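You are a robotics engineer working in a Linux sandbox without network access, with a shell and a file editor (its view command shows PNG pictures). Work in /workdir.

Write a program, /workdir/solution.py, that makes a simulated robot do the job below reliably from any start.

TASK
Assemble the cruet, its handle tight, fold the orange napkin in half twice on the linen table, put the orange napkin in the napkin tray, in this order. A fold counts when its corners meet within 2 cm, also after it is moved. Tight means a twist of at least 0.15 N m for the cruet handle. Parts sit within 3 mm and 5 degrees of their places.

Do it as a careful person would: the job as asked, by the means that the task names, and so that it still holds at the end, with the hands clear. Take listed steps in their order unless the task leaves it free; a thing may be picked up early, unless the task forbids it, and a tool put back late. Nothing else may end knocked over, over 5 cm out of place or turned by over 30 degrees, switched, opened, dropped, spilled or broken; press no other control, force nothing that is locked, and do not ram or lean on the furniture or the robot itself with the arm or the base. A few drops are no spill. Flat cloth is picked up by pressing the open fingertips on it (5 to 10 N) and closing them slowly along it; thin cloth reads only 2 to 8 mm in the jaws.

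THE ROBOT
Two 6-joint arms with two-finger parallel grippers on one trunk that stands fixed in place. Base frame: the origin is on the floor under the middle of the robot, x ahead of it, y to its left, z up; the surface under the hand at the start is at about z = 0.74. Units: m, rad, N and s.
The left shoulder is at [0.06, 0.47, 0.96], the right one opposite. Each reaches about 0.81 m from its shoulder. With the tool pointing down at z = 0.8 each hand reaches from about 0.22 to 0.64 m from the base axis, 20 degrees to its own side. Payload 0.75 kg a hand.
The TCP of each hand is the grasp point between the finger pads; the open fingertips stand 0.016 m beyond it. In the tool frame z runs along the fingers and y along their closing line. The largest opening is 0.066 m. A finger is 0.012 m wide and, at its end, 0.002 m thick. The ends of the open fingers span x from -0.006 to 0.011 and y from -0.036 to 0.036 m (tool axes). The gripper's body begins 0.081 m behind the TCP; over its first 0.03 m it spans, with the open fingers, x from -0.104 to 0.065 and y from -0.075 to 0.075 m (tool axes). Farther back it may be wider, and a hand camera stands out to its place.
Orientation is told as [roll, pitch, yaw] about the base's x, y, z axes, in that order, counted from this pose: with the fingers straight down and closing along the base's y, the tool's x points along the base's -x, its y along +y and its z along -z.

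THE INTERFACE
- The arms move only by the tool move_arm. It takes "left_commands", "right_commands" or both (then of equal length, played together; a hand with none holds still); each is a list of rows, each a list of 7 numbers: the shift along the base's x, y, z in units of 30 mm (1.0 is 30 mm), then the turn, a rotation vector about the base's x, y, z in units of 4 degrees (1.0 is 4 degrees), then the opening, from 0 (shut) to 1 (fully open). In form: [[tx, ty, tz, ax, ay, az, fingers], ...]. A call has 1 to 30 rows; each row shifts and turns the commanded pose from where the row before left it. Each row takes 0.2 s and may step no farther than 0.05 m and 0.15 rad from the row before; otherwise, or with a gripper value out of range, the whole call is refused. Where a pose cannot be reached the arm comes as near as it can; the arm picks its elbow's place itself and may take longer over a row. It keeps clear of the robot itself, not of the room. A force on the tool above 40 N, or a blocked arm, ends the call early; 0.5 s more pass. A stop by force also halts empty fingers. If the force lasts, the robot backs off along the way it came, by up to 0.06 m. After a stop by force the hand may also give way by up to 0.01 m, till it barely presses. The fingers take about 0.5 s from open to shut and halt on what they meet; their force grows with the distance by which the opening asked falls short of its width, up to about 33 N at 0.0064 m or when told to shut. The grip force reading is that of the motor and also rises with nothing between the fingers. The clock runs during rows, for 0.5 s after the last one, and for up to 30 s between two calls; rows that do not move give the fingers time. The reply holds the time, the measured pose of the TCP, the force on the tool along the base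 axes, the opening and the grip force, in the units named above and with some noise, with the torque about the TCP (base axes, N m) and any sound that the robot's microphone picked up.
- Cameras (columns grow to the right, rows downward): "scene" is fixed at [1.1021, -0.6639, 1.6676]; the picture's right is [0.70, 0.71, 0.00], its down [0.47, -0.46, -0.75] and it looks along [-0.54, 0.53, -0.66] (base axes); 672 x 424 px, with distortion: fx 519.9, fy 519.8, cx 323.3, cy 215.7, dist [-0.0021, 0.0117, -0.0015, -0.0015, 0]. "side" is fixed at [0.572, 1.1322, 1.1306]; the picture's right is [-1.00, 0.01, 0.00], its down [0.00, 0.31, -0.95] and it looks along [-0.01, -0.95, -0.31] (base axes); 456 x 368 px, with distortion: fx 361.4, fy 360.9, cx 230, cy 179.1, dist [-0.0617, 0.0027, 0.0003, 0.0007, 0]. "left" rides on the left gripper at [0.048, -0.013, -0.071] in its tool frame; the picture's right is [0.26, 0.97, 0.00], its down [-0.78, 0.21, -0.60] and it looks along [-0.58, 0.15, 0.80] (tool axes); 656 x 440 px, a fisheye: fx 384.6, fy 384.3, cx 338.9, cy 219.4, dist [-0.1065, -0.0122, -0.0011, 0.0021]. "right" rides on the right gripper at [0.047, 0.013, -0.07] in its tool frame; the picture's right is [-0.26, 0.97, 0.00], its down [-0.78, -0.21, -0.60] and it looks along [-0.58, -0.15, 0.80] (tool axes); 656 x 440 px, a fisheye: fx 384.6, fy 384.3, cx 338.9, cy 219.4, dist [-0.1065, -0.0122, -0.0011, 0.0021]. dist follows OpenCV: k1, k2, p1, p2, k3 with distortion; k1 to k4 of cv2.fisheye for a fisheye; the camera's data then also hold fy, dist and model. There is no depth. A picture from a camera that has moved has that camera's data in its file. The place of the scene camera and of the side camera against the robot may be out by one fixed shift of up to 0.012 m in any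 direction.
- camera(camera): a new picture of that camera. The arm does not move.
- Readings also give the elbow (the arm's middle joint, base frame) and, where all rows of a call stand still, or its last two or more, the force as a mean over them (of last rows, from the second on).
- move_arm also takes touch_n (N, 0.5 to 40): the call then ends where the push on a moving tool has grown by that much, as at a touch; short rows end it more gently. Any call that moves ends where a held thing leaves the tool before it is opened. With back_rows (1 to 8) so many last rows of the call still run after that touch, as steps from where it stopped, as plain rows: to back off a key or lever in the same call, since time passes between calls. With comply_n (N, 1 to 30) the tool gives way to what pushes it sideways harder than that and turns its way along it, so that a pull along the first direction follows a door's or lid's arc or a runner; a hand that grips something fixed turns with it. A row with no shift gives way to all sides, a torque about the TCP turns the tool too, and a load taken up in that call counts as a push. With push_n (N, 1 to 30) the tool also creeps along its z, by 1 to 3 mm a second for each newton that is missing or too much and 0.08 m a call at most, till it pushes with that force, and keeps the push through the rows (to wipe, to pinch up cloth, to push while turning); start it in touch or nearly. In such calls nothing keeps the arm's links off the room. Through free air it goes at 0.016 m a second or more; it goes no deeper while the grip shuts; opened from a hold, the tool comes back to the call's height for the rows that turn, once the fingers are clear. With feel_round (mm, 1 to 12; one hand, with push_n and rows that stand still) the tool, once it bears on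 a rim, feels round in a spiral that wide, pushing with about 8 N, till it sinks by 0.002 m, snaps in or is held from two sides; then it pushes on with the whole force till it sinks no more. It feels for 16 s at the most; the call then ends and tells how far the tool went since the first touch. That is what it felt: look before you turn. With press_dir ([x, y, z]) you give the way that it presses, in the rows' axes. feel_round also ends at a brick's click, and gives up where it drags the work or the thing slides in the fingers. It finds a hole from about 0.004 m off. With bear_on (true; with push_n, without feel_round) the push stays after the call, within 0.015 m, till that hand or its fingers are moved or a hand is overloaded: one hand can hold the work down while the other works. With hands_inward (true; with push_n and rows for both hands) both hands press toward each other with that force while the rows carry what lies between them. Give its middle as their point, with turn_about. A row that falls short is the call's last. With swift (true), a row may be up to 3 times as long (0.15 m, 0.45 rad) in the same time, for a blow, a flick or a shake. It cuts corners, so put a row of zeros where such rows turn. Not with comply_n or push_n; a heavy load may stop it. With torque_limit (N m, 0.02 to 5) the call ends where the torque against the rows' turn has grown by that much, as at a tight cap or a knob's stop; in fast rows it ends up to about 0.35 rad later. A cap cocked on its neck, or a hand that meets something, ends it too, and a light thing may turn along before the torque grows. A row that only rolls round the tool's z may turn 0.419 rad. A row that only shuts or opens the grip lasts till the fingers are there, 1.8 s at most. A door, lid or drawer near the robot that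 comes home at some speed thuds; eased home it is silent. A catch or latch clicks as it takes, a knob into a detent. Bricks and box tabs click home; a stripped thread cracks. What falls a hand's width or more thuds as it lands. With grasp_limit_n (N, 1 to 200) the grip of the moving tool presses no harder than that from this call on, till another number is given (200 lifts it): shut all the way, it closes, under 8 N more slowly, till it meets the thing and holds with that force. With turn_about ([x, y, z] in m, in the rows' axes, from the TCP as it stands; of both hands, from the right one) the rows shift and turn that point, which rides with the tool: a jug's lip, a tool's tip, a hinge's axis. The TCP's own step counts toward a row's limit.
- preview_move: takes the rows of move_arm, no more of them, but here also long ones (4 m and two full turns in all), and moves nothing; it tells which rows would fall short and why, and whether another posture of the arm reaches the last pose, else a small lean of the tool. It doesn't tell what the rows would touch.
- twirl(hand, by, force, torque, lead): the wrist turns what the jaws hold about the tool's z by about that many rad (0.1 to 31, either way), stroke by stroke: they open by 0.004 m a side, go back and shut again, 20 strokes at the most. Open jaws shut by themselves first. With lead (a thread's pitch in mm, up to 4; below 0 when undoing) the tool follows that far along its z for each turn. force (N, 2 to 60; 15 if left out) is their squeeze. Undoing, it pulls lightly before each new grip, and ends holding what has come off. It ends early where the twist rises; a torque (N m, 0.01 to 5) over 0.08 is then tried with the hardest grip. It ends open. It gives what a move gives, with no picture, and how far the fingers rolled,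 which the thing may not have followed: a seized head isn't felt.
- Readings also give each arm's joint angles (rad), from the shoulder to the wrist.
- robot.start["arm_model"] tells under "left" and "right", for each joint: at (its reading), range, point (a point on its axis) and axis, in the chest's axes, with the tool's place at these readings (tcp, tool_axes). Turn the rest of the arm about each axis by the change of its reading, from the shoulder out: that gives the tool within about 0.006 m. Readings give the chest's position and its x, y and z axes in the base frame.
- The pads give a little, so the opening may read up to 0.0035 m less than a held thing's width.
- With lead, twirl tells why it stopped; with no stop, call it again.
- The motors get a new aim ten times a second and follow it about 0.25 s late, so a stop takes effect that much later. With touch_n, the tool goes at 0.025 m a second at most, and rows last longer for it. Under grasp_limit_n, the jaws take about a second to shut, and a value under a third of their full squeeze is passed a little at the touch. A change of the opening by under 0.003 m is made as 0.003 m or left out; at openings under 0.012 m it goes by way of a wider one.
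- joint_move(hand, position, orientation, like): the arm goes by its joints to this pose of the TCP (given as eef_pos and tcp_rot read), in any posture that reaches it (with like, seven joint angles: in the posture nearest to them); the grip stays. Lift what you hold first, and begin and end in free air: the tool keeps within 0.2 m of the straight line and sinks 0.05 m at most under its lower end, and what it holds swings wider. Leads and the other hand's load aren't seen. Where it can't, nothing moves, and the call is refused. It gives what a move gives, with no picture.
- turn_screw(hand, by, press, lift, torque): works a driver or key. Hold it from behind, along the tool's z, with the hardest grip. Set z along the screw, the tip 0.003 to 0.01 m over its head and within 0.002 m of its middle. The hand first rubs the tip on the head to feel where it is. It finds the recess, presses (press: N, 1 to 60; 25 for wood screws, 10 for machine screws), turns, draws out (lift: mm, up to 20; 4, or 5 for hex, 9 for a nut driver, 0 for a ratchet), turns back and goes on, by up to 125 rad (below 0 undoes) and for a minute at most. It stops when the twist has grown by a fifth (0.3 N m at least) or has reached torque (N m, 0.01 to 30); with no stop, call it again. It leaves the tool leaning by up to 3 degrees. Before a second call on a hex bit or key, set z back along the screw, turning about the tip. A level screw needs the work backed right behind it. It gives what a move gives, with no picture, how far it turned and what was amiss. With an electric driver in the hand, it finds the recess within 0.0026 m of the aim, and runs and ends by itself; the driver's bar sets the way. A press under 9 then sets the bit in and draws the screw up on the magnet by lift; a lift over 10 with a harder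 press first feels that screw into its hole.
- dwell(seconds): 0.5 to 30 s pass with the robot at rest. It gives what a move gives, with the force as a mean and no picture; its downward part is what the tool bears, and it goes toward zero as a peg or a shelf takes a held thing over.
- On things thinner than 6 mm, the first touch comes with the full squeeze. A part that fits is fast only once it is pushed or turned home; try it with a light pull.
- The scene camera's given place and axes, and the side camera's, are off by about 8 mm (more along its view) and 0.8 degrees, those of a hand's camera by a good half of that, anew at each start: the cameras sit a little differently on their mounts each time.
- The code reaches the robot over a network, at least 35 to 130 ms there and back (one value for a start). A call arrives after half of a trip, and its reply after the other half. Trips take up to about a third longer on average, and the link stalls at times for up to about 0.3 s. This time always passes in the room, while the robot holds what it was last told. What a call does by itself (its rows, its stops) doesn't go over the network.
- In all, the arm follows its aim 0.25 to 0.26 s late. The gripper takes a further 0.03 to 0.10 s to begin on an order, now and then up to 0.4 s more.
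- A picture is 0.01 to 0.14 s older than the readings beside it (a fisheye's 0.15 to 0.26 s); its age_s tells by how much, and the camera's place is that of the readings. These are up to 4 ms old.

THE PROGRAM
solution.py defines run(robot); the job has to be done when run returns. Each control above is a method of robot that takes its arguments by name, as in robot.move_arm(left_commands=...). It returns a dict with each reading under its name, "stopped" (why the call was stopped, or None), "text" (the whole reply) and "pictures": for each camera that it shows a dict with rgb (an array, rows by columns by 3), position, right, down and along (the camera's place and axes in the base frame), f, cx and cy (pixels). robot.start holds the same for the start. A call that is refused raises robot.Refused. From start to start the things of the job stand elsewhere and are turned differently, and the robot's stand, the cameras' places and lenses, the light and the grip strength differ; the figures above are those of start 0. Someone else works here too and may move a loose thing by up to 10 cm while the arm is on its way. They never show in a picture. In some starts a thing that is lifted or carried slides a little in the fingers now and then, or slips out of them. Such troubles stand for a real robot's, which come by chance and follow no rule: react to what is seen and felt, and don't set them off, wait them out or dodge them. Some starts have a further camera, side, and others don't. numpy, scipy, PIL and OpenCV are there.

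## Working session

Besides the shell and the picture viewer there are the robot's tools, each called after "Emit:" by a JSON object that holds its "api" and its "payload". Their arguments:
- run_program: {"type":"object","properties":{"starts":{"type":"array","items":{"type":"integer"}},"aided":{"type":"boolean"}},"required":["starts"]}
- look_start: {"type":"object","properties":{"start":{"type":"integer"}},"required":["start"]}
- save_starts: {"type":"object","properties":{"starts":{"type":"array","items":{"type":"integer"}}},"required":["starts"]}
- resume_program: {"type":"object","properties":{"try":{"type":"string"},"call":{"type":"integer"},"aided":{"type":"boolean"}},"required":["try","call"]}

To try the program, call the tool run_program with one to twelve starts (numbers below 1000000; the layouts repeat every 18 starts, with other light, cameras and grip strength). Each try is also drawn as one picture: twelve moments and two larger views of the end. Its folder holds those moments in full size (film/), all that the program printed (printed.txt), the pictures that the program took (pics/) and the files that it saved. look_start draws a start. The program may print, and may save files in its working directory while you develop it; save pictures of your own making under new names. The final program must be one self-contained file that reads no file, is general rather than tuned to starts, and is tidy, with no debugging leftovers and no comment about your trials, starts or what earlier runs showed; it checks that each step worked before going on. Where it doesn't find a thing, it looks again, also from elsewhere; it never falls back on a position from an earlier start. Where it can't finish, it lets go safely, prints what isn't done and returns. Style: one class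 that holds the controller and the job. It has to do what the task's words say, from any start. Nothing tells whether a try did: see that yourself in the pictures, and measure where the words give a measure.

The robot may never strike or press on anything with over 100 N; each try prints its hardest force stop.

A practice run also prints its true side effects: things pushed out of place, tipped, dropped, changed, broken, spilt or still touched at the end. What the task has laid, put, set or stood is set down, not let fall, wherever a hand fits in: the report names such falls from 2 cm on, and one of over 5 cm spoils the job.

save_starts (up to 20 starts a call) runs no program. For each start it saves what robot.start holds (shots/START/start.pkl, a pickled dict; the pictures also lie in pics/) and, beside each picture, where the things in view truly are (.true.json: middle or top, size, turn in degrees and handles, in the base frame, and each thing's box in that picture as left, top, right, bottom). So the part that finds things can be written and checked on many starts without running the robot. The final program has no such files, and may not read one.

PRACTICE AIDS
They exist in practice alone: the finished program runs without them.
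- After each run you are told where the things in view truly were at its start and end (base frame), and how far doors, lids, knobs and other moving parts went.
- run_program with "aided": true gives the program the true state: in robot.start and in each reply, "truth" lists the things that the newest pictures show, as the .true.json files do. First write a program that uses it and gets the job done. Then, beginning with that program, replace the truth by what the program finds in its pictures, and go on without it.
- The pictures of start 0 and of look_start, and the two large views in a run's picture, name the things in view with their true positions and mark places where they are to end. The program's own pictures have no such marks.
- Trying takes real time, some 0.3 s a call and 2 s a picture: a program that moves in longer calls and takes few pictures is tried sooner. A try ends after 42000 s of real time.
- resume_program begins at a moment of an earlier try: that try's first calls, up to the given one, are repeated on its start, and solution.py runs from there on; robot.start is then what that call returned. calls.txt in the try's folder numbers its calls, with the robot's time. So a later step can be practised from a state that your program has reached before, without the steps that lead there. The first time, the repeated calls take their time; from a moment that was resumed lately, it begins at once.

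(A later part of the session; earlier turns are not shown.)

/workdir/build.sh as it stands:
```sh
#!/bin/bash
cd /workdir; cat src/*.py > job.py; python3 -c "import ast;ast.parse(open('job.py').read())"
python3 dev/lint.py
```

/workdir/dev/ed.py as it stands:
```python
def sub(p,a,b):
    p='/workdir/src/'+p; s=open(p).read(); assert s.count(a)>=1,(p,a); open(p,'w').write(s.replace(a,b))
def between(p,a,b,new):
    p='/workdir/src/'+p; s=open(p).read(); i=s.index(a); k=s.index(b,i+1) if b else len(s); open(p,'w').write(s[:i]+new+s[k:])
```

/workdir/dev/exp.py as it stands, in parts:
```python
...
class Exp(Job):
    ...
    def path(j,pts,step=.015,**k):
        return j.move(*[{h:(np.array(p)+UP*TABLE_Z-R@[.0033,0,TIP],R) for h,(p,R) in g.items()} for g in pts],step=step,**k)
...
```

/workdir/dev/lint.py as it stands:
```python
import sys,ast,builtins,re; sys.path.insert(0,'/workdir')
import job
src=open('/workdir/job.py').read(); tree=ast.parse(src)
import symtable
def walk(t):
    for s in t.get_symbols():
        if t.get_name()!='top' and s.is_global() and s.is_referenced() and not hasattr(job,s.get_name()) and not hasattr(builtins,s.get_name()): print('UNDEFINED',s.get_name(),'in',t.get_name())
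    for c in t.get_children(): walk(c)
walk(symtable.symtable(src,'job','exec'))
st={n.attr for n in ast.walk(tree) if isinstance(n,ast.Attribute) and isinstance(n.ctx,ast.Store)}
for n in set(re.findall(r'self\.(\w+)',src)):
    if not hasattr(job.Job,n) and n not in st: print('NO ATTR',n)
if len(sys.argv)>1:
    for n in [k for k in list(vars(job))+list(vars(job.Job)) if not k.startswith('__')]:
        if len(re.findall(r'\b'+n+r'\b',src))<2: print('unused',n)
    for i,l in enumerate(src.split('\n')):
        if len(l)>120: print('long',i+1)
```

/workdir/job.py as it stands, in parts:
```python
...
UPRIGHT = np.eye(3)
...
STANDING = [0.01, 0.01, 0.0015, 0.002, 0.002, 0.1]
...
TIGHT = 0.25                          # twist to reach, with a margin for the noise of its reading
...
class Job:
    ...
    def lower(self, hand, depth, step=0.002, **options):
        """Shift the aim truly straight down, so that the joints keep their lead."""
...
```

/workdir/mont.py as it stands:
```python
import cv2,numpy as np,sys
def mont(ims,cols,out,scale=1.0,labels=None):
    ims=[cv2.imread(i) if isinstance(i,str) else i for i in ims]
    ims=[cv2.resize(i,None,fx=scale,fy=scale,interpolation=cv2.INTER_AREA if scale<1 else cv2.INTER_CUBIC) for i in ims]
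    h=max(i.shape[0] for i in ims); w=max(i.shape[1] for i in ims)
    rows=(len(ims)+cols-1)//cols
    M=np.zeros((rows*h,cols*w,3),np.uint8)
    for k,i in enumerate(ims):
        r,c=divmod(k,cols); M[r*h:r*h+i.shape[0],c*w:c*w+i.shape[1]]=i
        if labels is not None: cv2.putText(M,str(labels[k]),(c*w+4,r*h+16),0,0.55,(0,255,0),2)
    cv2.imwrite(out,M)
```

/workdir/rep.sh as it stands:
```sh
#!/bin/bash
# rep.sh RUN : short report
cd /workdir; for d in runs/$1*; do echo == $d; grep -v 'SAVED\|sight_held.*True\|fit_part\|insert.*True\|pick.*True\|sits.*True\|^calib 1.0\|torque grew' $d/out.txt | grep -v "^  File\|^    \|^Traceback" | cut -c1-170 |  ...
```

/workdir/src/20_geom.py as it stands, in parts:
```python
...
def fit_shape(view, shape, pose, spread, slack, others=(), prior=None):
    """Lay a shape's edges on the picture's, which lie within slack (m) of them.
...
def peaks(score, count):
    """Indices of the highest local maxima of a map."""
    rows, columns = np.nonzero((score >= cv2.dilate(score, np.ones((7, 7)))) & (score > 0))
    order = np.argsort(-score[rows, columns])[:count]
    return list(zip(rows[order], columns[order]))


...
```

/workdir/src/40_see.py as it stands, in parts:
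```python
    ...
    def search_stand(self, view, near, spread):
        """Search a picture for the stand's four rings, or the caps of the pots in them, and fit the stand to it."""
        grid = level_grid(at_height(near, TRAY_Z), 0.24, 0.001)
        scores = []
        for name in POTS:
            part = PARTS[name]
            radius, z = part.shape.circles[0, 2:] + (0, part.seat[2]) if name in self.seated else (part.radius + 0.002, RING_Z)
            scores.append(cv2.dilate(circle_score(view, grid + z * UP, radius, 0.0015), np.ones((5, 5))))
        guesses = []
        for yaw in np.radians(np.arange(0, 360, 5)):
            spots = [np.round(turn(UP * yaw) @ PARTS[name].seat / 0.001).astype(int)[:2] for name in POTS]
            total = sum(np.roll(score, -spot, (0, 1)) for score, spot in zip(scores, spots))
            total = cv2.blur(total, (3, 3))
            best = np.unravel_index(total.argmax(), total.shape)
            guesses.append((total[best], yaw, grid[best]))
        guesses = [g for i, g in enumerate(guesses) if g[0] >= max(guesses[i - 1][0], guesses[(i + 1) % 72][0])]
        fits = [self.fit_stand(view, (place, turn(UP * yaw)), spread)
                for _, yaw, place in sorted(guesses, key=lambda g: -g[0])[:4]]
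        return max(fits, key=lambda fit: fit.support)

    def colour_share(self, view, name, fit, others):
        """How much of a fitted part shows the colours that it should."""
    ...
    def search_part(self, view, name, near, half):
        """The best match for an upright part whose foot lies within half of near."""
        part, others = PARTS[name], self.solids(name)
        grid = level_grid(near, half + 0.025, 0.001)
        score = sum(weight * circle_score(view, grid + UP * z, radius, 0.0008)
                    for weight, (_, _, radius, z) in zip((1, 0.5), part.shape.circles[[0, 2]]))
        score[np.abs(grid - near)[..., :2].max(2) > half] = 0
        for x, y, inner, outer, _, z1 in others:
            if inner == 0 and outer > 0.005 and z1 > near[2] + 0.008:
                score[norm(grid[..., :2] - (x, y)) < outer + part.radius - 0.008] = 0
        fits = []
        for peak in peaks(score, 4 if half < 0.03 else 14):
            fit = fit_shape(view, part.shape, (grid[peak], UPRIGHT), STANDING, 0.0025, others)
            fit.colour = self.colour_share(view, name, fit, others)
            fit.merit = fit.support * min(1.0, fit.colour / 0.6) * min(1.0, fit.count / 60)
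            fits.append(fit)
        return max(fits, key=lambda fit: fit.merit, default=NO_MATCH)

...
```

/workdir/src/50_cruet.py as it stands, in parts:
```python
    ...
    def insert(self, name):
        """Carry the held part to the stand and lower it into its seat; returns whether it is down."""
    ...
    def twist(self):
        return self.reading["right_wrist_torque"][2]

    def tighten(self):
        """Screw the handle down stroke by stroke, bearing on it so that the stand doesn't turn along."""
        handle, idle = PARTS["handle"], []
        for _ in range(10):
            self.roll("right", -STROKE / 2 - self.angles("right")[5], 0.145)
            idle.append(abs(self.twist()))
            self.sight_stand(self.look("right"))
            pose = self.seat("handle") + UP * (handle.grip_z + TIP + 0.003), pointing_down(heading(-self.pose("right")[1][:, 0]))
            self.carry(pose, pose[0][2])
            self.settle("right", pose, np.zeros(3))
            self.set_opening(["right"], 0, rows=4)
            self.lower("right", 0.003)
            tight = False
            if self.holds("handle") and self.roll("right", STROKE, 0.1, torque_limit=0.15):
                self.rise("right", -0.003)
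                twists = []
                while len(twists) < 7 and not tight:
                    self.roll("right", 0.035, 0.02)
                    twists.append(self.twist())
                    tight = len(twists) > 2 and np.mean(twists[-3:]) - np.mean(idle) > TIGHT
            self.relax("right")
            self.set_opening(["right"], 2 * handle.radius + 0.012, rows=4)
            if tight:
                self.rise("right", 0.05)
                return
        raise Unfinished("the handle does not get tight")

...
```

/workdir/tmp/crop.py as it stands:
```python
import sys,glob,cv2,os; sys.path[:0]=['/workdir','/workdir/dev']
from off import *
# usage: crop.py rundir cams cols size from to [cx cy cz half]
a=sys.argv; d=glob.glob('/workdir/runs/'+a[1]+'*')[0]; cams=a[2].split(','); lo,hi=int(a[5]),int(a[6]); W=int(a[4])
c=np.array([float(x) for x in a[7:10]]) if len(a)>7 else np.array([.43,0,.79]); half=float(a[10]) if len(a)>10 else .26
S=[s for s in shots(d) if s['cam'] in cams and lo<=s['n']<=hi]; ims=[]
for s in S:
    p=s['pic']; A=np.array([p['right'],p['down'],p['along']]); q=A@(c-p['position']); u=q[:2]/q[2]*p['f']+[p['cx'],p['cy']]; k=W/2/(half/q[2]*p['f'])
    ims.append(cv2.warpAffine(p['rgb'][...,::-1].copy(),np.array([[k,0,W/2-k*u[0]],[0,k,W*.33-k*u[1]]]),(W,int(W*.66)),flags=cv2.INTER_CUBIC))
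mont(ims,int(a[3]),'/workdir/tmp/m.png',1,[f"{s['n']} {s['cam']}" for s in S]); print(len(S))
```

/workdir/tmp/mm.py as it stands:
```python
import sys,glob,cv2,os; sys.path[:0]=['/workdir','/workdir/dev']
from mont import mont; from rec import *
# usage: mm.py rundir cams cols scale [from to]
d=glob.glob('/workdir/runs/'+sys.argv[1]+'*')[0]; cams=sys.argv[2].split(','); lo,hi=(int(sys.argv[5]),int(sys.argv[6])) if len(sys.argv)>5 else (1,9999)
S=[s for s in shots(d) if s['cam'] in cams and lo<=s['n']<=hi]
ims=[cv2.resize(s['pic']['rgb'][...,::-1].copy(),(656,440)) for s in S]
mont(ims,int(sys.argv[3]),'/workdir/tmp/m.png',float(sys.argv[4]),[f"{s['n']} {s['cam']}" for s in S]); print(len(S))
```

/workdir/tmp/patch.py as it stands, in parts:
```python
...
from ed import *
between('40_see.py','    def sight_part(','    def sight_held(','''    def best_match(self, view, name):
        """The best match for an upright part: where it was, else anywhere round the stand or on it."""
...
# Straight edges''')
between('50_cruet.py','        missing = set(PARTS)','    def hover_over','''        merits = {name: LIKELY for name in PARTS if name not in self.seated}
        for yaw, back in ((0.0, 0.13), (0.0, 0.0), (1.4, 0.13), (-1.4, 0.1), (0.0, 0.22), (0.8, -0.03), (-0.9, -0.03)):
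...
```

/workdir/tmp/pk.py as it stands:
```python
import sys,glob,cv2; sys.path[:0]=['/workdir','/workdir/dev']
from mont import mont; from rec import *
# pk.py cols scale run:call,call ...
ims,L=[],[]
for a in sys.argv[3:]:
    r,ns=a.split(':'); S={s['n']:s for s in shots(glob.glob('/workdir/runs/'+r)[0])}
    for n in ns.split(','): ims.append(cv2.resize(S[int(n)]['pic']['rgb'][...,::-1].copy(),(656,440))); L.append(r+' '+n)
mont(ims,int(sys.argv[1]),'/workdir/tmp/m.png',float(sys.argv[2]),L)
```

Emit:
{"api": "run_program", "payload": {"starts": [2,5,8,9,10,11,12,13,14,15,16,17], "aided": true}}

```text
start 2: the program ran to its end; ended at 94 s after 79 calls; force stops 0; side effects: none; picture: runs/023_start2/film.png
truly, at the start (base frame, m): salt pot middle [0.355, -0.272, 0.775], turned -90.0 degrees; pepper pot middle [0.355, -0.342, 0.775], turned -90.0 degrees; oregano pot middle [0.433, -0.45, 0.775], turned -90.0 degrees; mustard pot middle [0.352, -0.418, 0.775], turned -90.0 degrees; cruet column middle [0.5, -0.45, 0.771], turned -90.0 degrees; cruet handle middle [0.55, -0.42, 0.764], turned -90.0 degrees; orange napkin middle [0.46, -0.042, 0.741], its own corners [[0.285, 0.139, 0.741], [0.283, -0.217, 0.741], [0.634, -0.219, 0.741], [0.637, 0.128, 0.741]], 97% lying open; linen table top [0.545, -0.02, 0.74], turned -90.0 degrees; napkin tray top [0.445, 0.32, 0.745], turned -90.0 degrees; cruet tray middle [0.445, -0.36, 0.746], turned -90.0 degrees; cruet stand middle [0.489, -0.324, 0.783], turned -90.0 degrees; napkin tray middle [0.445, 0.32, 0.755], turned -90.0 degrees
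truly, at the end (base frame, m): salt pot middle [0.355, -0.272, 0.775], turned -90.0 degrees; pepper pot middle [0.355, -0.342, 0.775], turned -90.0 degrees; oregano pot middle [0.433, -0.45, 0.775], turned -90.0 degrees; mustard pot middle [0.352, -0.418, 0.775], turned -90.0 degrees; cruet column middle [0.5, -0.45, 0.771], turned -90.0 degrees; cruet handle middle [0.55, -0.42, 0.764], turned -90.0 degrees; orange napkin middle [0.46, -0.042, 0.741], its own corners [[0.285, 0.139, 0.741], [0.283, -0.217, 0.741], [0.634, -0.219, 0.741], [0.637, 0.128, 0.741]], 97% lying open; linen table top [0.545, -0.02, 0.74], turned -90.0 degrees; napkin tray top [0.445, 0.32, 0.745], turned -90.0 degrees; cruet tray middle [0.445, -0.36, 0.746], turned -90.0 degrees; cruet stand middle [0.489, -0.324, 0.783], turned -90.0 degrees; napkin tray middle [0.445, 0.32, 0.755], turned -90.0 degrees

start 5: the program ran to its end; ended at 366 s after 212 calls; force stops 0; side effects: none; picture: runs/023_start5/film.png
truly, at the start (base frame, m): salt pot middle [0.355, -0.272, 0.775], turned -90.0 degrees; pepper pot middle [0.355, -0.342, 0.775], turned -90.0 degrees; oregano pot middle [0.433, -0.45, 0.775], turned -90.0 degrees; mustard pot middle [0.352, -0.418, 0.775], turned -90.0 degrees; cruet column middle [0.5, -0.45, 0.771], turned -90.0 degrees; cruet handle middle [0.55, -0.42, 0.764], turned -90.0 degrees; orange napkin middle [0.481, -0.031, 0.741], its own corners [[0.296, 0.14, 0.741], [0.313, -0.215, 0.741], [0.664, -0.198, 0.741], [0.648, 0.149, 0.741]], 98% lying open; linen table top [0.545, -0.02, 0.74], turned -90.0 degrees; napkin tray top [0.445, 0.32, 0.745], turned -90.0 degrees; cruet stand middle [0.489, -0.324, 0.783], turned -90.0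 degrees; cruet tray middle [0.445, -0.36, 0.746], turned -90.0 degrees
truly, at the end (base frame, m): salt pot middle [0.522, -0.362, 0.787], turned -150.0 degrees; pepper pot middle [0.524, -0.296, 0.787], turned -111.0 degrees; oregano pot middle [0.458, -0.293, 0.787], turned -111.0 degrees; mustard pot middle [0.456, -0.361, 0.787], turned -66.0 degrees; cruet column middle [0.49, -0.328, 0.783], turned -93.0 degrees; cruet handle middle [0.49, -0.328, 0.831], turned -50.0 degrees; orange napkin middle [0.481, -0.031, 0.741], its own corners [[0.296, 0.14, 0.741], [0.313, -0.215, 0.741], [0.664, -0.198, 0.741], [0.648, 0.149, 0.741]], 98% lying open; linen table top [0.545, -0.02, 0.74], turned -90.0 degrees; napkin tray top [0.445, 0.32, 0.745], turned -90.0 degrees; cruet stand middle [0.49, -0.328, 0.783], turned -91.0 degrees; cruet tray middle [0.446, -0.36, 0.746], turned -90.0 degrees; napkin tray middle [0.445, 0.32, 0.755], turned -90.0 degrees

start 8: the program ran to its end; ended at 363 s after 209 calls; force stops 0; side effects: none; picture: runs/023_start8/film.png
truly, at the start (base frame, m): salt pot middle [0.355, -0.272, 0.775], turned -90.0 degrees; pepper pot middle [0.355, -0.342, 0.775], turned -90.0 degrees; oregano pot middle [0.433, -0.45, 0.775], turned -90.0 degrees; mustard pot middle [0.352, -0.418, 0.775], turned -90.0 degrees; cruet column middle [0.5, -0.45, 0.771], turned -90.0 degrees; cruet handle middle [0.55, -0.42, 0.764], turned -90.0 degrees; orange napkin middle [0.472, -0.046, 0.741], its own corners [[0.296, 0.134, 0.741], [0.296, -0.222, 0.741], [0.647, -0.221, 0.741], [0.647, 0.125, 0.741]], 97% lying open; linen table top [0.545, -0.02, 0.74], turned -90.0 degrees; napkin tray top [0.445, 0.32, 0.745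], turned -90.0 degrees; cruet tray middle [0.445, -0.36, 0.746], turned -90.0 degrees; cruet stand middle [0.489, -0.324, 0.783], turned -90.0 degrees; napkin tray middle [0.445, 0.32, 0.755], turned -90.0 degrees
truly, at the end (base frame, m): salt pot middle [0.521, -0.36, 0.787], turned -151.0 degrees; pepper pot middle [0.522, -0.294, 0.787], turned -110.0 degrees; oregano pot middle [0.455, -0.293, 0.787], turned -106.0 degrees; mustard pot middle [0.455, -0.359, 0.787], turned -65.0 degrees; cruet column middle [0.488, -0.327, 0.783], turned -96.0 degrees; cruet handle middle [0.488, -0.326, 0.831], turned -60.0 degrees; orange napkin middle [0.472, -0.046, 0.741], its own corners [[0.296, 0.134, 0.741], [0.296, -0.222, 0.741], [0.647, -0.221, 0.741], [0.647, 0.125, 0.741]], 97% lying open; linen table top [0.545, -0.02, 0.74], turned -90.0 degrees; napkin tray top [0.445, 0.32, 0.745], turned -90.0 degrees; cruet stand middle [0.488, -0.326, 0.783], turned -91.0 degrees; cruet tray middle [0.445, -0.36, 0.746], turned -90.0 degrees; napkin tray middle [0.445, 0.32, 0.755], turned -90.0 degrees

start 9: the program ran to its end; ended at 417 s after 256 calls; force stops 0; side effects: none; picture: runs/023_start9/film.png
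truly, at the start (base frame, m): salt pot middle [0.355, -0.272, 0.775], turned -90.0 degrees; pepper pot middle [0.355, -0.342, 0.775], turned -90.0 degrees; oregano pot middle [0.433, -0.45, 0.775], turned -90.0 degrees; mustard pot middle [0.352, -0.418, 0.775], turned -90.0 degrees; cruet column middle [0.5, -0.45, 0.771], turned -90.0 degrees; cruet handle middle [0.55, -0.42, 0.764], turned -90.0 degrees; orange napkin middle [0.502, -0.036, 0.741], its own corners [[0.314, 0.132, 0.741], [0.338, -0.223, 0.741], [0.688, -0.2, 0.741], [0.666, 0.146, 0.741]], 97% lying open; linen table top [0.545, -0.02, 0.74], turned -90.0 degrees; napkin tray top [0.445, 0.32, 0.745], turned -90.0 degrees; cruet tray middle [0.445, -0.36, 0.746], turned -90.0 degrees; cruet stand middle [0.489, -0.324, 0.783], turned -90.0 degrees; napkin tray middle [0.445, 0.32, 0.755], turned -90.0 degrees
truly, at the end (base frame, m): salt pot middle [0.516, -0.357, 0.787], turned -159.0 degrees; pepper pot middle [0.527, -0.292, 0.787], turned -120.0 degrees; oregano pot middle [0.462, -0.281, 0.787], turned -115.0 degrees; mustard pot middle [0.451, -0.346, 0.787], turned -74.0 degrees; cruet column middle [0.489, -0.319, 0.783], turned -109.0 degrees; cruet handle middle [0.489, -0.319, 0.831], turned -56.0 degrees; orange napkin middle [0.502, -0.036, 0.741], its own corners [[0.314, 0.132, 0.741], [0.338, -0.223, 0.741], [0.688, -0.2, 0.741], [0.666, 0.146, 0.741]], 97% lying open; linen table top [0.545, -0.02, 0.74], turned -90.0 degrees; napkin tray top [0.445, 0.32, 0.745], turned -90.0 degrees; cruet stand middle [0.489, -0.319, 0.783], turned -99.0 degrees; cruet tray middle [0.446, -0.359, 0.746], turned -90.0 degrees; napkin tray middle [0.445, 0.32, 0.755], turned -90.0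 degrees

start 10: the program ran to its end; ended at 399 s after 223 calls; force stops 0; side effects: none; picture: runs/023_start10/film.png
truly, at the start (base frame, m): salt pot middle [0.355, -0.272, 0.775], turned -90.0 degrees; pepper pot middle [0.355, -0.342, 0.775], turned -90.0 degrees; oregano pot middle [0.433, -0.45, 0.775], turned -90.0 degrees; mustard pot middle [0.352, -0.418, 0.775], turned -90.0 degrees; cruet column middle [0.5, -0.45, 0.771], turned -90.0 degrees; cruet handle middle [0.55, -0.42, 0.764], turned -90.0 degrees; orange napkin middle [0.39, -0.033, 0.741], its own corners [[0.222, 0.154, 0.741], [0.206, -0.201, 0.741], [0.557, -0.216, 0.741], [0.573, 0.13, 0.741]], 98% lying open; linen table top [0.545, -0.02, 0.74], turned -90.0 degrees; napkin tray top [0.445, 0.32, 0.745], turned -90.0 degrees; cruet tray middle [0.445, -0.36, 0.746], turned -90.0 degrees; cruet stand middle [0.489, -0.324, 0.783], turned -90.0 degrees; napkin tray middle [0.445, 0.32, 0.755], turned -90.0 degrees
truly, at the end (base frame, m): salt pot middle [0.526, -0.354, 0.787], turned -151.0 degrees; pepper pot middle [0.527, -0.288, 0.787], turned -111.0 degrees; oregano pot middle [0.461, -0.287, 0.787], turned -109.0 degrees; mustard pot middle [0.459, -0.353, 0.787], turned -65.0 degrees; cruet column middle [0.493, -0.32, 0.783], turned -94.0 degrees; cruet handle middle [0.493, -0.32, 0.831], turned -44.0 degrees; orange napkin middle [0.39, -0.033, 0.741], its own corners [[0.222, 0.154, 0.741], [0.206, -0.201, 0.741], [0.557, -0.216, 0.741], [0.573, 0.13, 0.741]], 98% lying open; linen table top [0.545, -0.02, 0.74], turned -90.0 degrees; napkin tray top [0.445, 0.32, 0.745], turned -90.0 degrees; cruet stand middle [0.493, -0.32, 0.783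], turned -91.0 degrees; cruet tray middle [0.446, -0.359, 0.746], turned -90.0 degrees; napkin tray middle [0.445, 0.32, 0.755], turned -90.0 degrees

start 11: the program ran to its end; ended at 385 s after 221 calls; force stops 0; side effects: none; picture: runs/023_start11/film.png
truly, at the start (base frame, m): salt pot middle [0.405, -0.272, 0.775], turned -90.0 degrees; pepper pot middle [0.405, -0.342, 0.775], turned -90.0 degrees; oregano pot middle [0.483, -0.45, 0.775], turned -90.0 degrees; mustard pot middle [0.402, -0.418, 0.775], turned -90.0 degrees; cruet column middle [0.55, -0.45, 0.771], turned -90.0 degrees; cruet handle middle [0.6, -0.42, 0.764], turned -90.0 degrees; orange napkin middle [0.471, -0.011, 0.741], its own corners [[0.311, 0.183, 0.741], [0.28, -0.171, 0.741], [0.63, -0.201, 0.741], [0.661, 0.145, 0.741]], 98% lying open; linen table top [0.595, -0.02, 0.74], turned -90.0 degrees; napkin tray top [0.495, 0.32, 0.745], turned -90.0 degrees; cruet tray middle [0.495, -0.36, 0.746], turned -90.0 degrees; cruet stand middle [0.539, -0.324, 0.783], turned -90.0 degrees; napkin tray middle [0.495, 0.32, 0.755], turned -90.0 degrees
truly, at the end (base frame, m): salt pot middle [0.567, -0.369, 0.787], turned -160.0 degrees; pepper pot middle [0.578, -0.304, 0.787], turned -127.0 degrees; oregano pot middle [0.513, -0.291, 0.787], turned -115.0 degrees; mustard pot middle [0.501, -0.356, 0.787], turned -72.0 degrees; cruet column middle [0.539, -0.329, 0.783], turned -108.0 degrees; cruet handle middle [0.539, -0.329, 0.831], turned -61.0 degrees; orange napkin middle [0.471, -0.011, 0.741], its own corners [[0.311, 0.183, 0.741], [0.28, -0.171, 0.741], [0.63, -0.201, 0.741], [0.661, 0.145, 0.741]], 98% lying open; linen table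 top [0.595, -0.02, 0.74], turned -90.0 degrees; napkin tray top [0.495, 0.32, 0.745], turned -90.0 degrees; cruet stand middle [0.539, -0.329, 0.783], turned -101.0 degrees; cruet tray middle [0.496, -0.361, 0.746], turned -90.0 degrees; napkin tray middle [0.495, 0.32, 0.755], turned -90.0 degrees

start 12: the program ran to its end; ended at 351 s after 206 calls; force stops 0; side effects: none; picture: runs/023_start12/film.png
truly, at the start (base frame, m): salt pot middle [0.355, -0.272, 0.775], turned -90.0 degrees; pepper pot middle [0.355, -0.342, 0.775], turned -90.0 degrees; oregano pot middle [0.433, -0.45, 0.775], turned -90.0 degrees; mustard pot middle [0.352, -0.418, 0.775], turned -90.0 degrees; cruet column middle [0.5, -0.45, 0.771], turned -90.0 degrees; cruet handle middle [0.55, -0.42, 0.764], turned -90.0 degrees; orange napkin middle [0.491, -0.001, 0.741], its own corners [[0.323, 0.186, 0.741], [0.307, -0.169, 0.741], [0.658, -0.184, 0.741], [0.674, 0.162, 0.741]], 98% lying open; linen table top [0.545, -0.02, 0.74], turned -90.0 degrees; napkin tray top [0.445, 0.32, 0.745], turned -90.0 degrees; cruet tray middle [0.445, -0.36, 0.746], turned -90.0 degrees; cruet stand middle [0.489, -0.324, 0.783], turned -90.0 degrees; napkin tray middle [0.445, 0.32, 0.755], turned -90.0 degrees
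truly, at the end (base frame, m): salt pot middle [0.525, -0.362, 0.787], turned -148.0 degrees; pepper pot middle [0.528, -0.296, 0.787], turned -112.0 degrees; oregano pot middle [0.461, -0.293, 0.787], turned -146.0 degrees; mustard pot middle [0.459, -0.361, 0.787], turned -67.0 degrees; cruet column middle [0.492, -0.328, 0.783], turned -99.0 degrees; cruet handle middle [0.493, -0.328, 0.831], turned -51.0 degrees; orange napkin middle [0.491, -0.001, 0.741], its own corners [[0.323, 0.186, 0.741], [0.307, -0.169, 0.741], [0.658, -0.184, 0.741], [0.674, 0.162, 0.741]], 98% lying open; linen table top [0.545, -0.02, 0.74], turned -90.0 degrees; napkin tray top [0.445, 0.32, 0.745], turned -90.0 degrees; cruet stand middle [0.493, -0.328, 0.783], turned -92.0 degrees; cruet tray middle [0.446, -0.36, 0.746], turned -90.0 degrees; napkin tray middle [0.445, 0.32, 0.755], turned -90.0 degrees

start 13: the program ran to its end; ended at 354 s after 211 calls; force stops 0; side effects: none; picture: runs/023_start13/film.png
truly, at the start (base frame, m): salt pot middle [0.355, -0.272, 0.775], turned -90.0 degrees; pepper pot middle [0.355, -0.342, 0.775], turned -90.0 degrees; oregano pot middle [0.433, -0.45, 0.775], turned -90.0 degrees; mustard pot middle [0.352, -0.418, 0.775], turned -90.0 degrees; cruet column middle [0.5, -0.45, 0.771], turned -90.0 degrees; cruet handle middle [0.55, -0.42, 0.764], turned -90.0 degrees; orange napkin middle [0.399, -0.019, 0.741], its own corners [[0.197, 0.131, 0.741], [0.252, -0.22, 0.741], [0.599, -0.165, 0.741], [0.546, 0.177, 0.741]], 98% lying open; linen table top [0.545, -0.02, 0.74], turned -90.0 degrees; napkin tray top [0.445, 0.32, 0.745], turned -90.0 degrees; cruet tray middle [0.445, -0.36, 0.746],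 turned -90.0 degrees; cruet stand middle [0.489, -0.324, 0.783], turned -90.0 degrees; napkin tray middle [0.445, 0.32, 0.755], turned -90.0 degrees
truly, at the end (base frame, m): salt pot middle [0.522, -0.354, 0.787], turned -150.0 degrees; pepper pot middle [0.523, -0.288, 0.787], turned -110.0 degrees; oregano pot middle [0.456, -0.287, 0.787], turned -110.0 degrees; mustard pot middle [0.456, -0.354, 0.787], turned -65.0 degrees; cruet column middle [0.49, -0.32, 0.783], turned -94.0 degrees; cruet handle middle [0.49, -0.321, 0.831], turned -63.0 degrees; orange napkin middle [0.399, -0.019, 0.741], its own corners [[0.197, 0.131, 0.741], [0.252, -0.22, 0.741], [0.599, -0.165, 0.741], [0.546, 0.177, 0.741]], 98% lying open; linen table top [0.545, -0.02, 0.74], turned -90.0 degrees; napkin tray top [0.445, 0.32, 0.745], turned -90.0 degrees; cruet stand middle [0.49, -0.321, 0.783], turned -90.0 degrees; cruet tray middle [0.446, -0.359, 0.746], turned -90.0 degrees; napkin tray middle [0.445, 0.32, 0.755], turned -90.0 degrees

start 14: the program ran to its end; ended at 395 s after 242 calls; force stops 0; side effects: none; picture: runs/023_start14/film.png
truly, at the start (base frame, m): salt pot middle [0.355, -0.272, 0.775], turned -90.0 degrees; pepper pot middle [0.355, -0.342, 0.775], turned -90.0 degrees; oregano pot middle [0.433, -0.45, 0.775], turned -90.0 degrees; mustard pot middle [0.352, -0.418, 0.775], turned -90.0 degrees; cruet column middle [0.5, -0.45, 0.771], turned -90.0 degrees; cruet handle middle [0.55, -0.42, 0.764], turned -90.0 degrees; orange napkin middle [0.408, -0.038, 0.741], its own corners [[0.241, 0.151, 0.741], [0.223, -0.205, 0.741], [0.573, -0.222, 0.741], [0.592, 0.124, 0.741]], 98% lying open; linen table top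 [0.545, -0.02, 0.74], turned -90.0 degrees; napkin tray top [0.445, 0.32, 0.745], turned -90.0 degrees; cruet stand middle [0.489, -0.324, 0.783], turned -90.0 degrees; cruet tray middle [0.445, -0.36, 0.746], turned -90.0 degrees; napkin tray middle [0.445, 0.32, 0.755], turned -90.0 degrees
truly, at the end (base frame, m): salt pot middle [0.516, -0.37, 0.787], turned -162.0 degrees; pepper pot middle [0.53, -0.305, 0.787], turned -123.0 degrees; oregano pot middle [0.466, -0.291, 0.787], turned -118.0 degrees; mustard pot middle [0.452, -0.355, 0.787], turned -78.0 degrees; cruet column middle [0.491, -0.33, 0.783], turned -105.0 degrees; cruet handle middle [0.491, -0.33, 0.831], turned -72.0 degrees; orange napkin middle [0.408, -0.038, 0.741], its own corners [[0.241, 0.151, 0.741], [0.223, -0.205, 0.741], [0.573, -0.222, 0.741], [0.592, 0.124, 0.741]], 98% lying open; linen table top [0.545, -0.02, 0.74], turned -90.0 degrees; napkin tray top [0.445, 0.32, 0.745], turned -90.0 degrees; cruet stand middle [0.491, -0.33, 0.783], turned -102.0 degrees; cruet tray middle [0.446, -0.361, 0.746], turned -90.0 degrees; napkin tray middle [0.445, 0.32, 0.755], turned -90.0 degrees

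start 15: the program ran to its end; ended at 406 s after 235 calls; force stops 0; side effects: none; picture: runs/023_start15/film.png
truly, at the start (base frame, m): salt pot middle [0.355, -0.272, 0.775], turned -90.0 degrees; pepper pot middle [0.355, -0.342, 0.775], turned -90.0 degrees; oregano pot middle [0.433, -0.45, 0.775], turned -90.0 degrees; mustard pot middle [0.352, -0.418, 0.775], turned -90.0 degrees; cruet column middle [0.5, -0.45, 0.771], turned -90.0 degrees; cruet handle middle [0.55, -0.42, 0.764], turned -90.0 degrees; orange napkin middle [0.427, -0.006, 0.741], its own corners [[0.242, 0.166, 0.741], [0.259, -0.19, 0.741], [0.61, -0.173, 0.741], [0.594, 0.173, 0.741]], 98% lying open; linen table top [0.545, -0.02, 0.74], turned -90.0 degrees; napkin tray top [0.445, 0.32, 0.745], turned -90.0 degrees; cruet tray middle [0.445, -0.36, 0.746], turned -90.0 degrees; cruet stand middle [0.489, -0.324, 0.783], turned -90.0 degrees; napkin tray middle [0.445, 0.32, 0.755], turned -90.0 degrees
truly, at the end (base frame, m): salt pot middle [0.516, -0.365, 0.787], turned -152.0 degrees; pepper pot middle [0.518, -0.3, 0.787], turned -112.0 degrees; oregano pot middle [0.452, -0.296, 0.787], turned -114.0 degrees; mustard pot middle [0.449, -0.363, 0.787], turned -67.0 degrees; cruet column middle [0.484, -0.331, 0.783], turned -97.0 degrees; cruet handle middle [0.484, -0.331, 0.831], turned -64.0 degrees; orange napkin middle [0.427, -0.006, 0.741], its own corners [[0.242, 0.166, 0.741], [0.259, -0.19, 0.741], [0.61, -0.173, 0.741], [0.594, 0.173, 0.741]], 98% lying open; linen table top [0.545, -0.02, 0.74], turned -90.0 degrees; napkin tray top [0.445, 0.32, 0.745], turned -90.0 degrees; cruet stand middle [0.484, -0.331, 0.783], turned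 -92.0 degrees; cruet tray middle [0.445, -0.361, 0.746], turned -90.0 degrees; napkin tray middle [0.445, 0.32, 0.755], turned -90.0 degrees

start 16: the program ran to its end; ended at 402 s after 235 calls; force stops 0; side effects: none; picture: runs/023_start16/film.png
truly, at the start (base frame, m): salt pot middle [0.355, -0.272, 0.775], turned -90.0 degrees; pepper pot middle [0.355, -0.342, 0.775], turned -90.0 degrees; oregano pot middle [0.433, -0.45, 0.775], turned -90.0 degrees; mustard pot middle [0.352, -0.418, 0.775], turned -90.0 degrees; cruet column middle [0.5, -0.45, 0.771], turned -90.0 degrees; cruet handle middle [0.55, -0.42, 0.764], turned -90.0 degrees; orange napkin middle [0.471, -0.002, 0.741], its own corners [[0.286, 0.169, 0.741], [0.304, -0.187, 0.741], [0.654, -0.169, 0.741], [0.638, 0.178, 0.741]], 97% lying open; linen table top [0.545, -0.02, 0.74], turned -90.0 degrees; napkin tray top [0.445, 0.32, 0.745], turned -90.0 degrees; cruet tray middle [0.445, -0.36, 0.746], turned -90.0 degrees; cruet stand middle [0.489, -0.324, 0.783], turned -90.0 degrees; napkin tray middle [0.445, 0.32, 0.755], turned -90.0 degrees
truly, at the end (base frame, m): salt pot middle [0.521, -0.37, 0.787], turned -149.0 degrees; pepper pot middle [0.52, -0.304, 0.787], turned -109.0 degrees; oregano pot middle [0.453, -0.305, 0.787], turned -105.0 degrees; mustard pot middle [0.453, -0.371, 0.787], turned -60.0 degrees; cruet column middle [0.487, -0.338, 0.783], turned -97.0 degrees; cruet handle middle [0.487, -0.337, 0.831], turned -49.0 degrees; orange napkin middle [0.471, -0.002, 0.741], its own corners [[0.286, 0.169, 0.741], [0.304, -0.187, 0.741], [0.654, -0.169, 0.741], [0.638, 0.178, 0.741]], 97% lying open; linen table top [0.545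, -0.02, 0.74], turned -90.0 degrees; napkin tray top [0.445, 0.32, 0.745], turned -90.0 degrees; cruet stand middle [0.487, -0.337, 0.783], turned -89.0 degrees; cruet tray middle [0.447, -0.36, 0.746], turned -90.0 degrees; napkin tray middle [0.445, 0.32, 0.755], turned -90.0 degrees

start 17: the program ran to its end; ended at 389 s after 218 calls; force stops 0; side effects: none; picture: runs/023_start17/film.png
truly, at the start (base frame, m): salt pot middle [0.355, -0.272, 0.775], turned -90.0 degrees; pepper pot middle [0.355, -0.342, 0.775], turned -90.0 degrees; oregano pot middle [0.433, -0.45, 0.775], turned -90.0 degrees; mustard pot middle [0.352, -0.418, 0.775], turned -90.0 degrees; cruet column middle [0.5, -0.45, 0.771], turned -90.0 degrees; cruet handle middle [0.55, -0.42, 0.764], turned -90.0 degrees; orange napkin middle [0.454, -0.043, 0.741], its own corners [[0.283, 0.142, 0.741], [0.272, -0.214, 0.741], [0.623, -0.224, 0.741], [0.635, 0.123, 0.741]], 98% lying open; linen table top [0.545, -0.02, 0.74], turned -90.0 degrees; napkin tray top [0.445, 0.32, 0.745], turned -90.0 degrees; cruet tray middle [0.445, -0.36, 0.746], turned -90.0 degrees; cruet stand middle [0.489, -0.324, 0.783], turned -90.0 degrees; napkin tray middle [0.445, 0.32, 0.755], turned -90.0 degrees
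truly, at the end (base frame, m): salt pot middle [0.52, -0.355, 0.787], turned -151.0 degrees; pepper pot middle [0.521, -0.288, 0.787], turned -111.0 degrees; oregano pot middle [0.455, -0.287, 0.787], turned -106.0 degrees; mustard pot middle [0.453, -0.354, 0.787], turned -67.0 degrees; cruet column middle [0.487, -0.321, 0.783], turned -95.0 degrees; cruet handle middle [0.488, -0.321, 0.831], turned -51.0 degrees; orange napkin middle [0.454, -0.043, 0.741], its own corners [[0.283, 0.142, 0.741], [0.272, -0.214, 0.741], [0.623, -0.224, 0.741], [0.635, 0.123, 0.741]], 98% lying open; linen table top [0.545, -0.02, 0.74], turned -90.0 degrees; napkin tray top [0.445, 0.32, 0.745], turned -90.0 degrees; cruet stand middle [0.488, -0.321, 0.783], turned -91.0 degrees; cruet tray middle [0.445, -0.359, 0.746], turned -90.0 degrees; napkin tray middle [0.445, 0.32, 0.755], turned -90.0 degrees
```

```bash
cd /workdir && ./rep.sh 023
```

```text
== runs/023_start10
calib 0.9878048780487805 [ 0.2 -0.2 -0.1 -2.  -1.2 -1.9] [ 0.  -0.4 -0.1 -1.2  0.   1.2] [('s', 4), ('l', 3), ('r', 4), ('l', 2), ('r', 4), ('l', 3), ('r', 6), ('l', 1), 
[29-31] take_stock ->  
-0.040 -0.040 -0.060   !! [187] cruet handle (485.0 -325.0 843.0) -> (492.0 -322.0 833.0) 12.0 tilt 0
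-0.030 -0.130 0.380 0.440 0.450 [150-222] tighten -> None (0, 'true(0.0 0.0 0.0) tilt0', [([0.493, -0.32, 0.831], -44.0), ([0.493, -0.32, 0.783], -91.0)])
== runs/023_start11
[31-33] take_stock ->  
-0.120 -0.130 -0.080 -0.120 -0.130 0.440   !! [216] pepper pot (573.0 -292.0 791.0) -> (577.0 -303.0 787.0) -126.0 tilt 0
0.450   !! [217] salt pot (573.0 -359.0 791.0) -> (566.0 -369.0 787.0) -160.0 tilt 0
0.410 [149-220] tighten -> None (0, 'true(0.0 0.0 0.0) tilt0', [([0.539, -0.329, 0.831], -61.0), ([0.539, -0.329, 0.783], -101.0)])
== runs/023_start12
[26-30] take_stock ->  
  !! [87] oregano pot (433.0 -450.0 775.0) -> (490.0 -438.0 775.0) -89.0 tilt 0
-0.100 -0.160   !! [161] cruet handle (489.0 -325.0 845.0) -> (491.0 -325.0 833.0) -104.0 tilt 0
-0.150 -0.150 -0.140 0.460 0.460 0.480 [141-205] tighten -> None (0, 'true(0.0 0.0 0.0) tilt0', [([0.493, -0.328, 0.831], -51.0), ([0.493, -0.328, 0.783], -92.0)])
== runs/023_start13
calib 0.972972972972973 [ 0.  -0.6 -0.4  1.4  1.2 -1.1] [-0.2 -0.2  0.2 -1.1 -0.8  2.3] [('s', 4), ('l', 4), ('r', 4), ('l', 1), ('r', 4), ('l', 4), ('r', 6), ('l', 1), (
[31-35] take_stock ->  
-0.110 -0.090 -0.100 -0.090 -0.080 0.390 0.420 0.490 [141-210] tighten -> None (0, 'true(0.0 0.0 0.0) tilt0', [([0.49, -0.321, 0.831], -63.0), ([0.49, -0.321, 0.783], -90.0)])
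== runs/023_start14
[29-33] take_stock ->  
-0.080 -0.130 -0.090   !! [187] cruet handle (488.0 -324.0 844.0) -> (489.0 -327.0 832.0) -7.0 tilt 0
-0.130 -0.080 0.330 0.260 0.330 0.250 0.310   !! [219] pepper pot (522.0 -292.0 791.0) -> (528.0 -302.0 787.0) -119.0 tilt 0
0.210 == runs/023_start15
[32-36] take_stock ->  
  !! [95] oregano pot (433.0 -450.0 775.0) -> (417.0 -414.0 775.0) -91.0 tilt 0
[153-154] wiggle right 0.003 -> None 
-0.110 -0.090 -0.130 -0.150 -0.090 0.360 0.350 0.540 [159-234] tighten -> None (0, 'true(0.0 0.0 0.0) tilt0', [([0.484, -0.331, 0.831], -64.0), ([0.484, -0.331, 0.783], -92.0)])
== runs/023_start16
[26-28] take_stock ->  
[101-102] wiggle right 0.003 -> None 
  ** [119] stopped in row 5 (right hand): the held thing left the tool; the commanded pose is now the measured one
[118-120] insert mustard -> False (-94.1 -55.2 88.4)
[123-124] sits mustard -> False seen(-110.5 -57.5 -11.0) true(-110.7 -57.7 -12.0) tilt0
[155-156] wiggle right 0.003 -> None 
-0.110 -0.130 -0.150   !! [198] oregano pot (458.0 -291.0 791.0) -> (453.0 -302.0 789.0) -104.0 tilt 1
-0.170   !! [214] mustard pot (457.0 -358.0 792.0) -> (454.0 -369.0 787.0) -59.0 tilt 0
  !! [215] pepper pot (523.0 -292.0 791.0) -> (518.0 -303.0 788.0) -109.0 tilt 1
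  !! [215] cruet column (489.0 -325.0 784.0) -> (486.0 -337.0 785.0) -96.0 tilt 1
== runs/023_start17
calib 0.9878048780487805 [-0.6 -0.4 -0.4  1.9  2.5  0.9] [ 0.6  0.2  0.2 -3.5 -1.2  1.4] [('s', 4), ('l', 3), ('r', 4), ('l', 2), ('r', 5), ('l', 2), ('r', 5), ('l', 1), 
[26-28] take_stock ->  
-0.100 -0.060 -0.070 -0.060 -0.050 0.340 0.430 0.420 [145-217] tighten -> None (0, 'true(0.0 0.0 0.0) tilt0', [([0.488, -0.321, 0.831], -51.0), ([0.488, -0.321, 0.783], -91.0)])
== runs/023_start2
[29-31] take_stock ->  
[31-35] pick column -> False w0.0431 fit(466.4 -411.4 742.8) s0.31 n109 c0.54
[38-39] sits column -> False seen(10.1 -126.2 -11.0) true(11.0 -126.0 -12.0) tilt0
[39-43] pick column -> False w0.0431 fit(533.5 -612.3 742.5) s0.50 n86 c0.81
[46-47] sits column -> False seen(10.3 -126.1 -12.2) true(11.0 -126.0 -12.0) tilt0
[47-51] pick column -> False w0.0431 fit(446.5 -401.9 742.0) s0.50 n106 c0.35
[54-55] sits column -> False seen(10.2 -126.2 -11.6) true(11.0 -126.0 -12.0) tilt0
[55-59] pick column -> False w0.0431 fit(501.1 -424.1 742.4) s0.75 n73 c0.96
[62-63] sits column -> False seen(10.5 -126.2 -12.1) true(11.0 -126.0 -12.0) tilt0
[63-67] pick column -> False w0.0431 fit(501.5 -424.0 743.2) s0.66 n72 c0.86
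[70-71] sits column -> False seen(10.2 -126.2 -11.7) true(11.0 -126.0 -12.0) tilt0
[71-75] pick column -> False w0.0431 fit(534.6 -613.8 742.5) s0.50 n80 c0.80
[78-79] sits column -> False seen(10.4 -126.2 -11.9) true(11.0 -126.0 -12.0) tilt0
job.Unfinished: the column is not in its place on the stand
== runs/023_start5
  ** [6]  left hand out of reach, approached as far as the arm can: row 5 (row 5: the arm is stretched; short by 0.04 m and 0.105 rad)
[26-30] take_stock ->  
-0.160 -0.090 -0.140 -0.110 -0.100 0.360 0.360 0.380 0.510 [141-211] tighten -> None (0, 'true(0.0 0.0 0.0) tilt0', [([0.49, -0.328, 0.831], -50.0), ([0.49, -0.328, 0.783], -91.0)])
== runs/023_start8
[29-31] take_stock ->  
-0.160 -0.130 -0.170 -0.180 -0.210 0.400 0.530 0.510 [139-208] tighten -> None (0, 'true(0.0 0.0 0.0) tilt0', [([0.488, -0.326, 0.831], -60.0), ([0.488, -0.326, 0.783], -91.0)])
== runs/023_start9
[36-38] take_stock ->  
[149-150] wiggle right 0.003 -> None 
-0.090 -0.110 -0.130 -0.100 -0.130 0.330 0.320   !! [232] cruet handle (489.0 -325.0 842.0) -> (490.0 -320.0 831.0) -45.0 tilt 0
0.260 0.230 0.270 0.340 
```

```bash
cd /workdir; for s in 9 14 16; do echo == $s; sed -n '/SAVED tighten/,$p' runs/023_start$s/out.txt | cut -c1-110 | awk '/twist/{printf "%s%s ",$1,$4; next}/torque grew/{printf "STOP%s%s ",$2,$6; next}{print}'; done; python3 tmp/pk.py 3 .66 023_start2:33,35,59 023_start5:32,34 023_start16:120
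```

```text
== 9
SAVED tighten165 call 165
[166-166]-0.090 [178-178]-0.110 [193-193]-0.130 [208-208]-0.100 [220-220]-0.130 STOP[228]15 [230-230]0.330 [231-231]0.320   !! [232] cruet handle (489.0 -325.0 842.0) -> (490.0 -320.0 831.0) -45.0 tilt 0
[232-232]0.260 [233-233]0.230 [234-234]0.270 [235-235]0.340 [236-236]0.290 [239-239]-0.120 STOP[248]3 [250-250]0.380 [251-251]0.460   !! [252] mustard pot (457.0 -356.0 791.0) -> (451.0 -346.0 787.0) -75.0 tilt 0
[252-252]0.440 [165-255] tighten -> None (0, 'true(0.0 0.0 0.0) tilt0', [([0.489, -0.319, 0.831], -56.0), ([0.489, -0.319, 0.
SAVED cruet call 256
== 14
SAVED tighten148 call 148
[149-149]-0.080 [165-165]-0.130 [179-179]-0.090   !! [187] cruet handle (488.0 -324.0 844.0) -> (489.0 -327.0 832.0) -7.0 tilt 0
[192-192]-0.130 [205-205]-0.080 STOP[212]14 [214-214]0.330 [215-215]0.260 [216-216]0.330 [217-217]0.250 [218-218]0.310   !! [219] pepper pot (522.0 -292.0 791.0) -> (528.0 -302.0 787.0) -119.0 tilt 0
[219-219]0.210 [220-220]0.290 [223-223]-0.020 STOP[234]3   !! [236] salt pot (522.0 -358.0 790.0) -> (517.0 -369.0 787.0) -160.0 tilt 0
[236-236]0.420 [237-237]0.470 [238-238]0.460 [148-241] tighten -> None (0, 'true(0.0 0.0 0.0) tilt0', [([0.491, -0.33, 0.831], -72.0), ([0.491, -0.33, 0.78
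SAVED cruet call 242
== 16
SAVED tighten161 call 161
[162-162]-0.110 [176-176]-0.130 [188-188]-0.150   !! [198] oregano pot (458.0 -291.0 791.0) -> (453.0 -302.0 789.0) -104.0 tilt 1
[201-201]-0.170   !! [214] mustard pot (457.0 -358.0 792.0) -> (454.0 -369.0 787.0) -59.0 tilt 0
  !! [215] pepper pot (523.0 -292.0 791.0) -> (518.0 -303.0 788.0) -109.0 tilt 1
  !! [215] cruet column (489.0 -325.0 784.0) -> (486.0 -337.0 785.0) -96.0 tilt 1
  !! [215] cruet stand (489.0 -324.0 783.0) -> (486.0 -337.0 785.0) -89.0 tilt 1
  !! [216] cruet handle (490.0 -325.0 834.0) -> (485.0 -337.0 832.0) 31.0 tilt 0
[218-218]-0.140 STOP[227]15 [229-229]0.450 [230-230]0.490   !! [231] salt pot (522.0 -358.0 791.0) -> (520.0 -370.0 787.0) -149.0 tilt 0
[231-231]0.460 [161-234] tighten -> None (0, 'true(0.0 0.0 0.0) tilt0', [([0.487, -0.337, 0.831], -49.0), ([0.487, -0.337, 0.
SAVED cruet call 235
```

View /workdir/tmp/m.png

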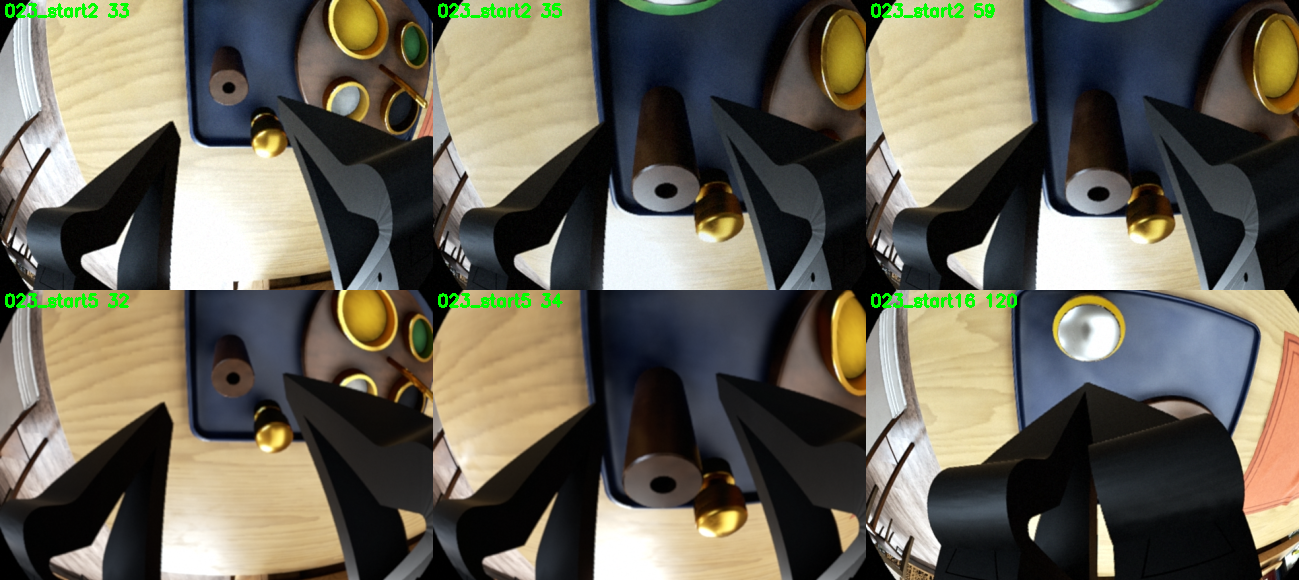

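```bash
cd /workdir && cat > tmp/p.py <<'EOF'
import sys; sys.path.insert(0,'dev')
from ed import *
between('40_see.py','        fits = []\n        for peak in peaks','        return max(fits','''        fits, tracked = [], half < 0.03
        for peak in peaks(score, 4 if tracked else 14):
            fit = fit_shape(view, part.shape, (grid[peak], UPRIGHT), STANDING, 0.0025, others)
            colour = np.clip(self.colour_share(view, name, fit, others) / 0.6, 0.75 * tracked, 1.0)
            fit.merit = fit.support * colour * min(1.0, fit.count / 100)
            fits.append(fit)
''')
sub('50_cruet.py','''                    twists.append(self.twist())
                    tight = len(twists) > 2 and np.mean(twists[-3:]) - np.mean(idle) > TIGHT
''','''                    twists.append(self.twist() - np.mean(idle))
                    tight = len(twists) > 2 and np.mean(twists[-3:]) > TIGHT
                    if twists[-1] < TIGHT:
                        self.lower("right", 0.0015)
''')
EOF
python3 tmp/p.py && ./build.sh; ls tmp/*.py | head -80 | tr '\n' ' '; cat runs/005_start0/printed.txt | head -40 | cut -c1-220; ls runs/005_start0 runs/013_start0
```

```text
tmp/an1.py tmp/an2.py tmp/an3.py tmp/an4.py tmp/an5.py tmp/an6.py tmp/an7.py tmp/an8.py tmp/an8b.py tmp/an9.py tmp/b1.py tmp/b2.py tmp/b3.py tmp/b4.py tmp/b5.py tmp/c1.py tmp/c2.py tmp/crop.py tmp/ev.py tmp/hd.py tmp/job_old.py tmp/mm.py tmp/p.py tmp/patch.py tmp/pk.py tmp/salt.py tmp/salt2.py tmp/st.py tmp/t1.py tmp/t2.py tmp/t3.py tmp/t4.py tmp/t5.py runs/005_start0:
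calls.txt
film
film.png
log.pkl
out.txt
pics
printed.txt
solution.py

runs/013_start0:
calls.txt
film
film.png
fold1.pkl
laid.pkl
log.pkl
out.txt
pics
printed.txt
solution.py
spun.pkl
```

```bash
cd /workdir && python3 tmp/crop.py 005 scene 4 328 1 999 && cp tmp/m.png tmp/m2.png && python3 tmp/mm.py 005 left,right 4 .5 && python3 -c "
import cv2,numpy as np
cv2.imwrite('tmp/m.png',np.vstack([cv2.imread('tmp/m2.png'),cv2.imread('tmp/m.png')]))"
```

```text
10
14
```

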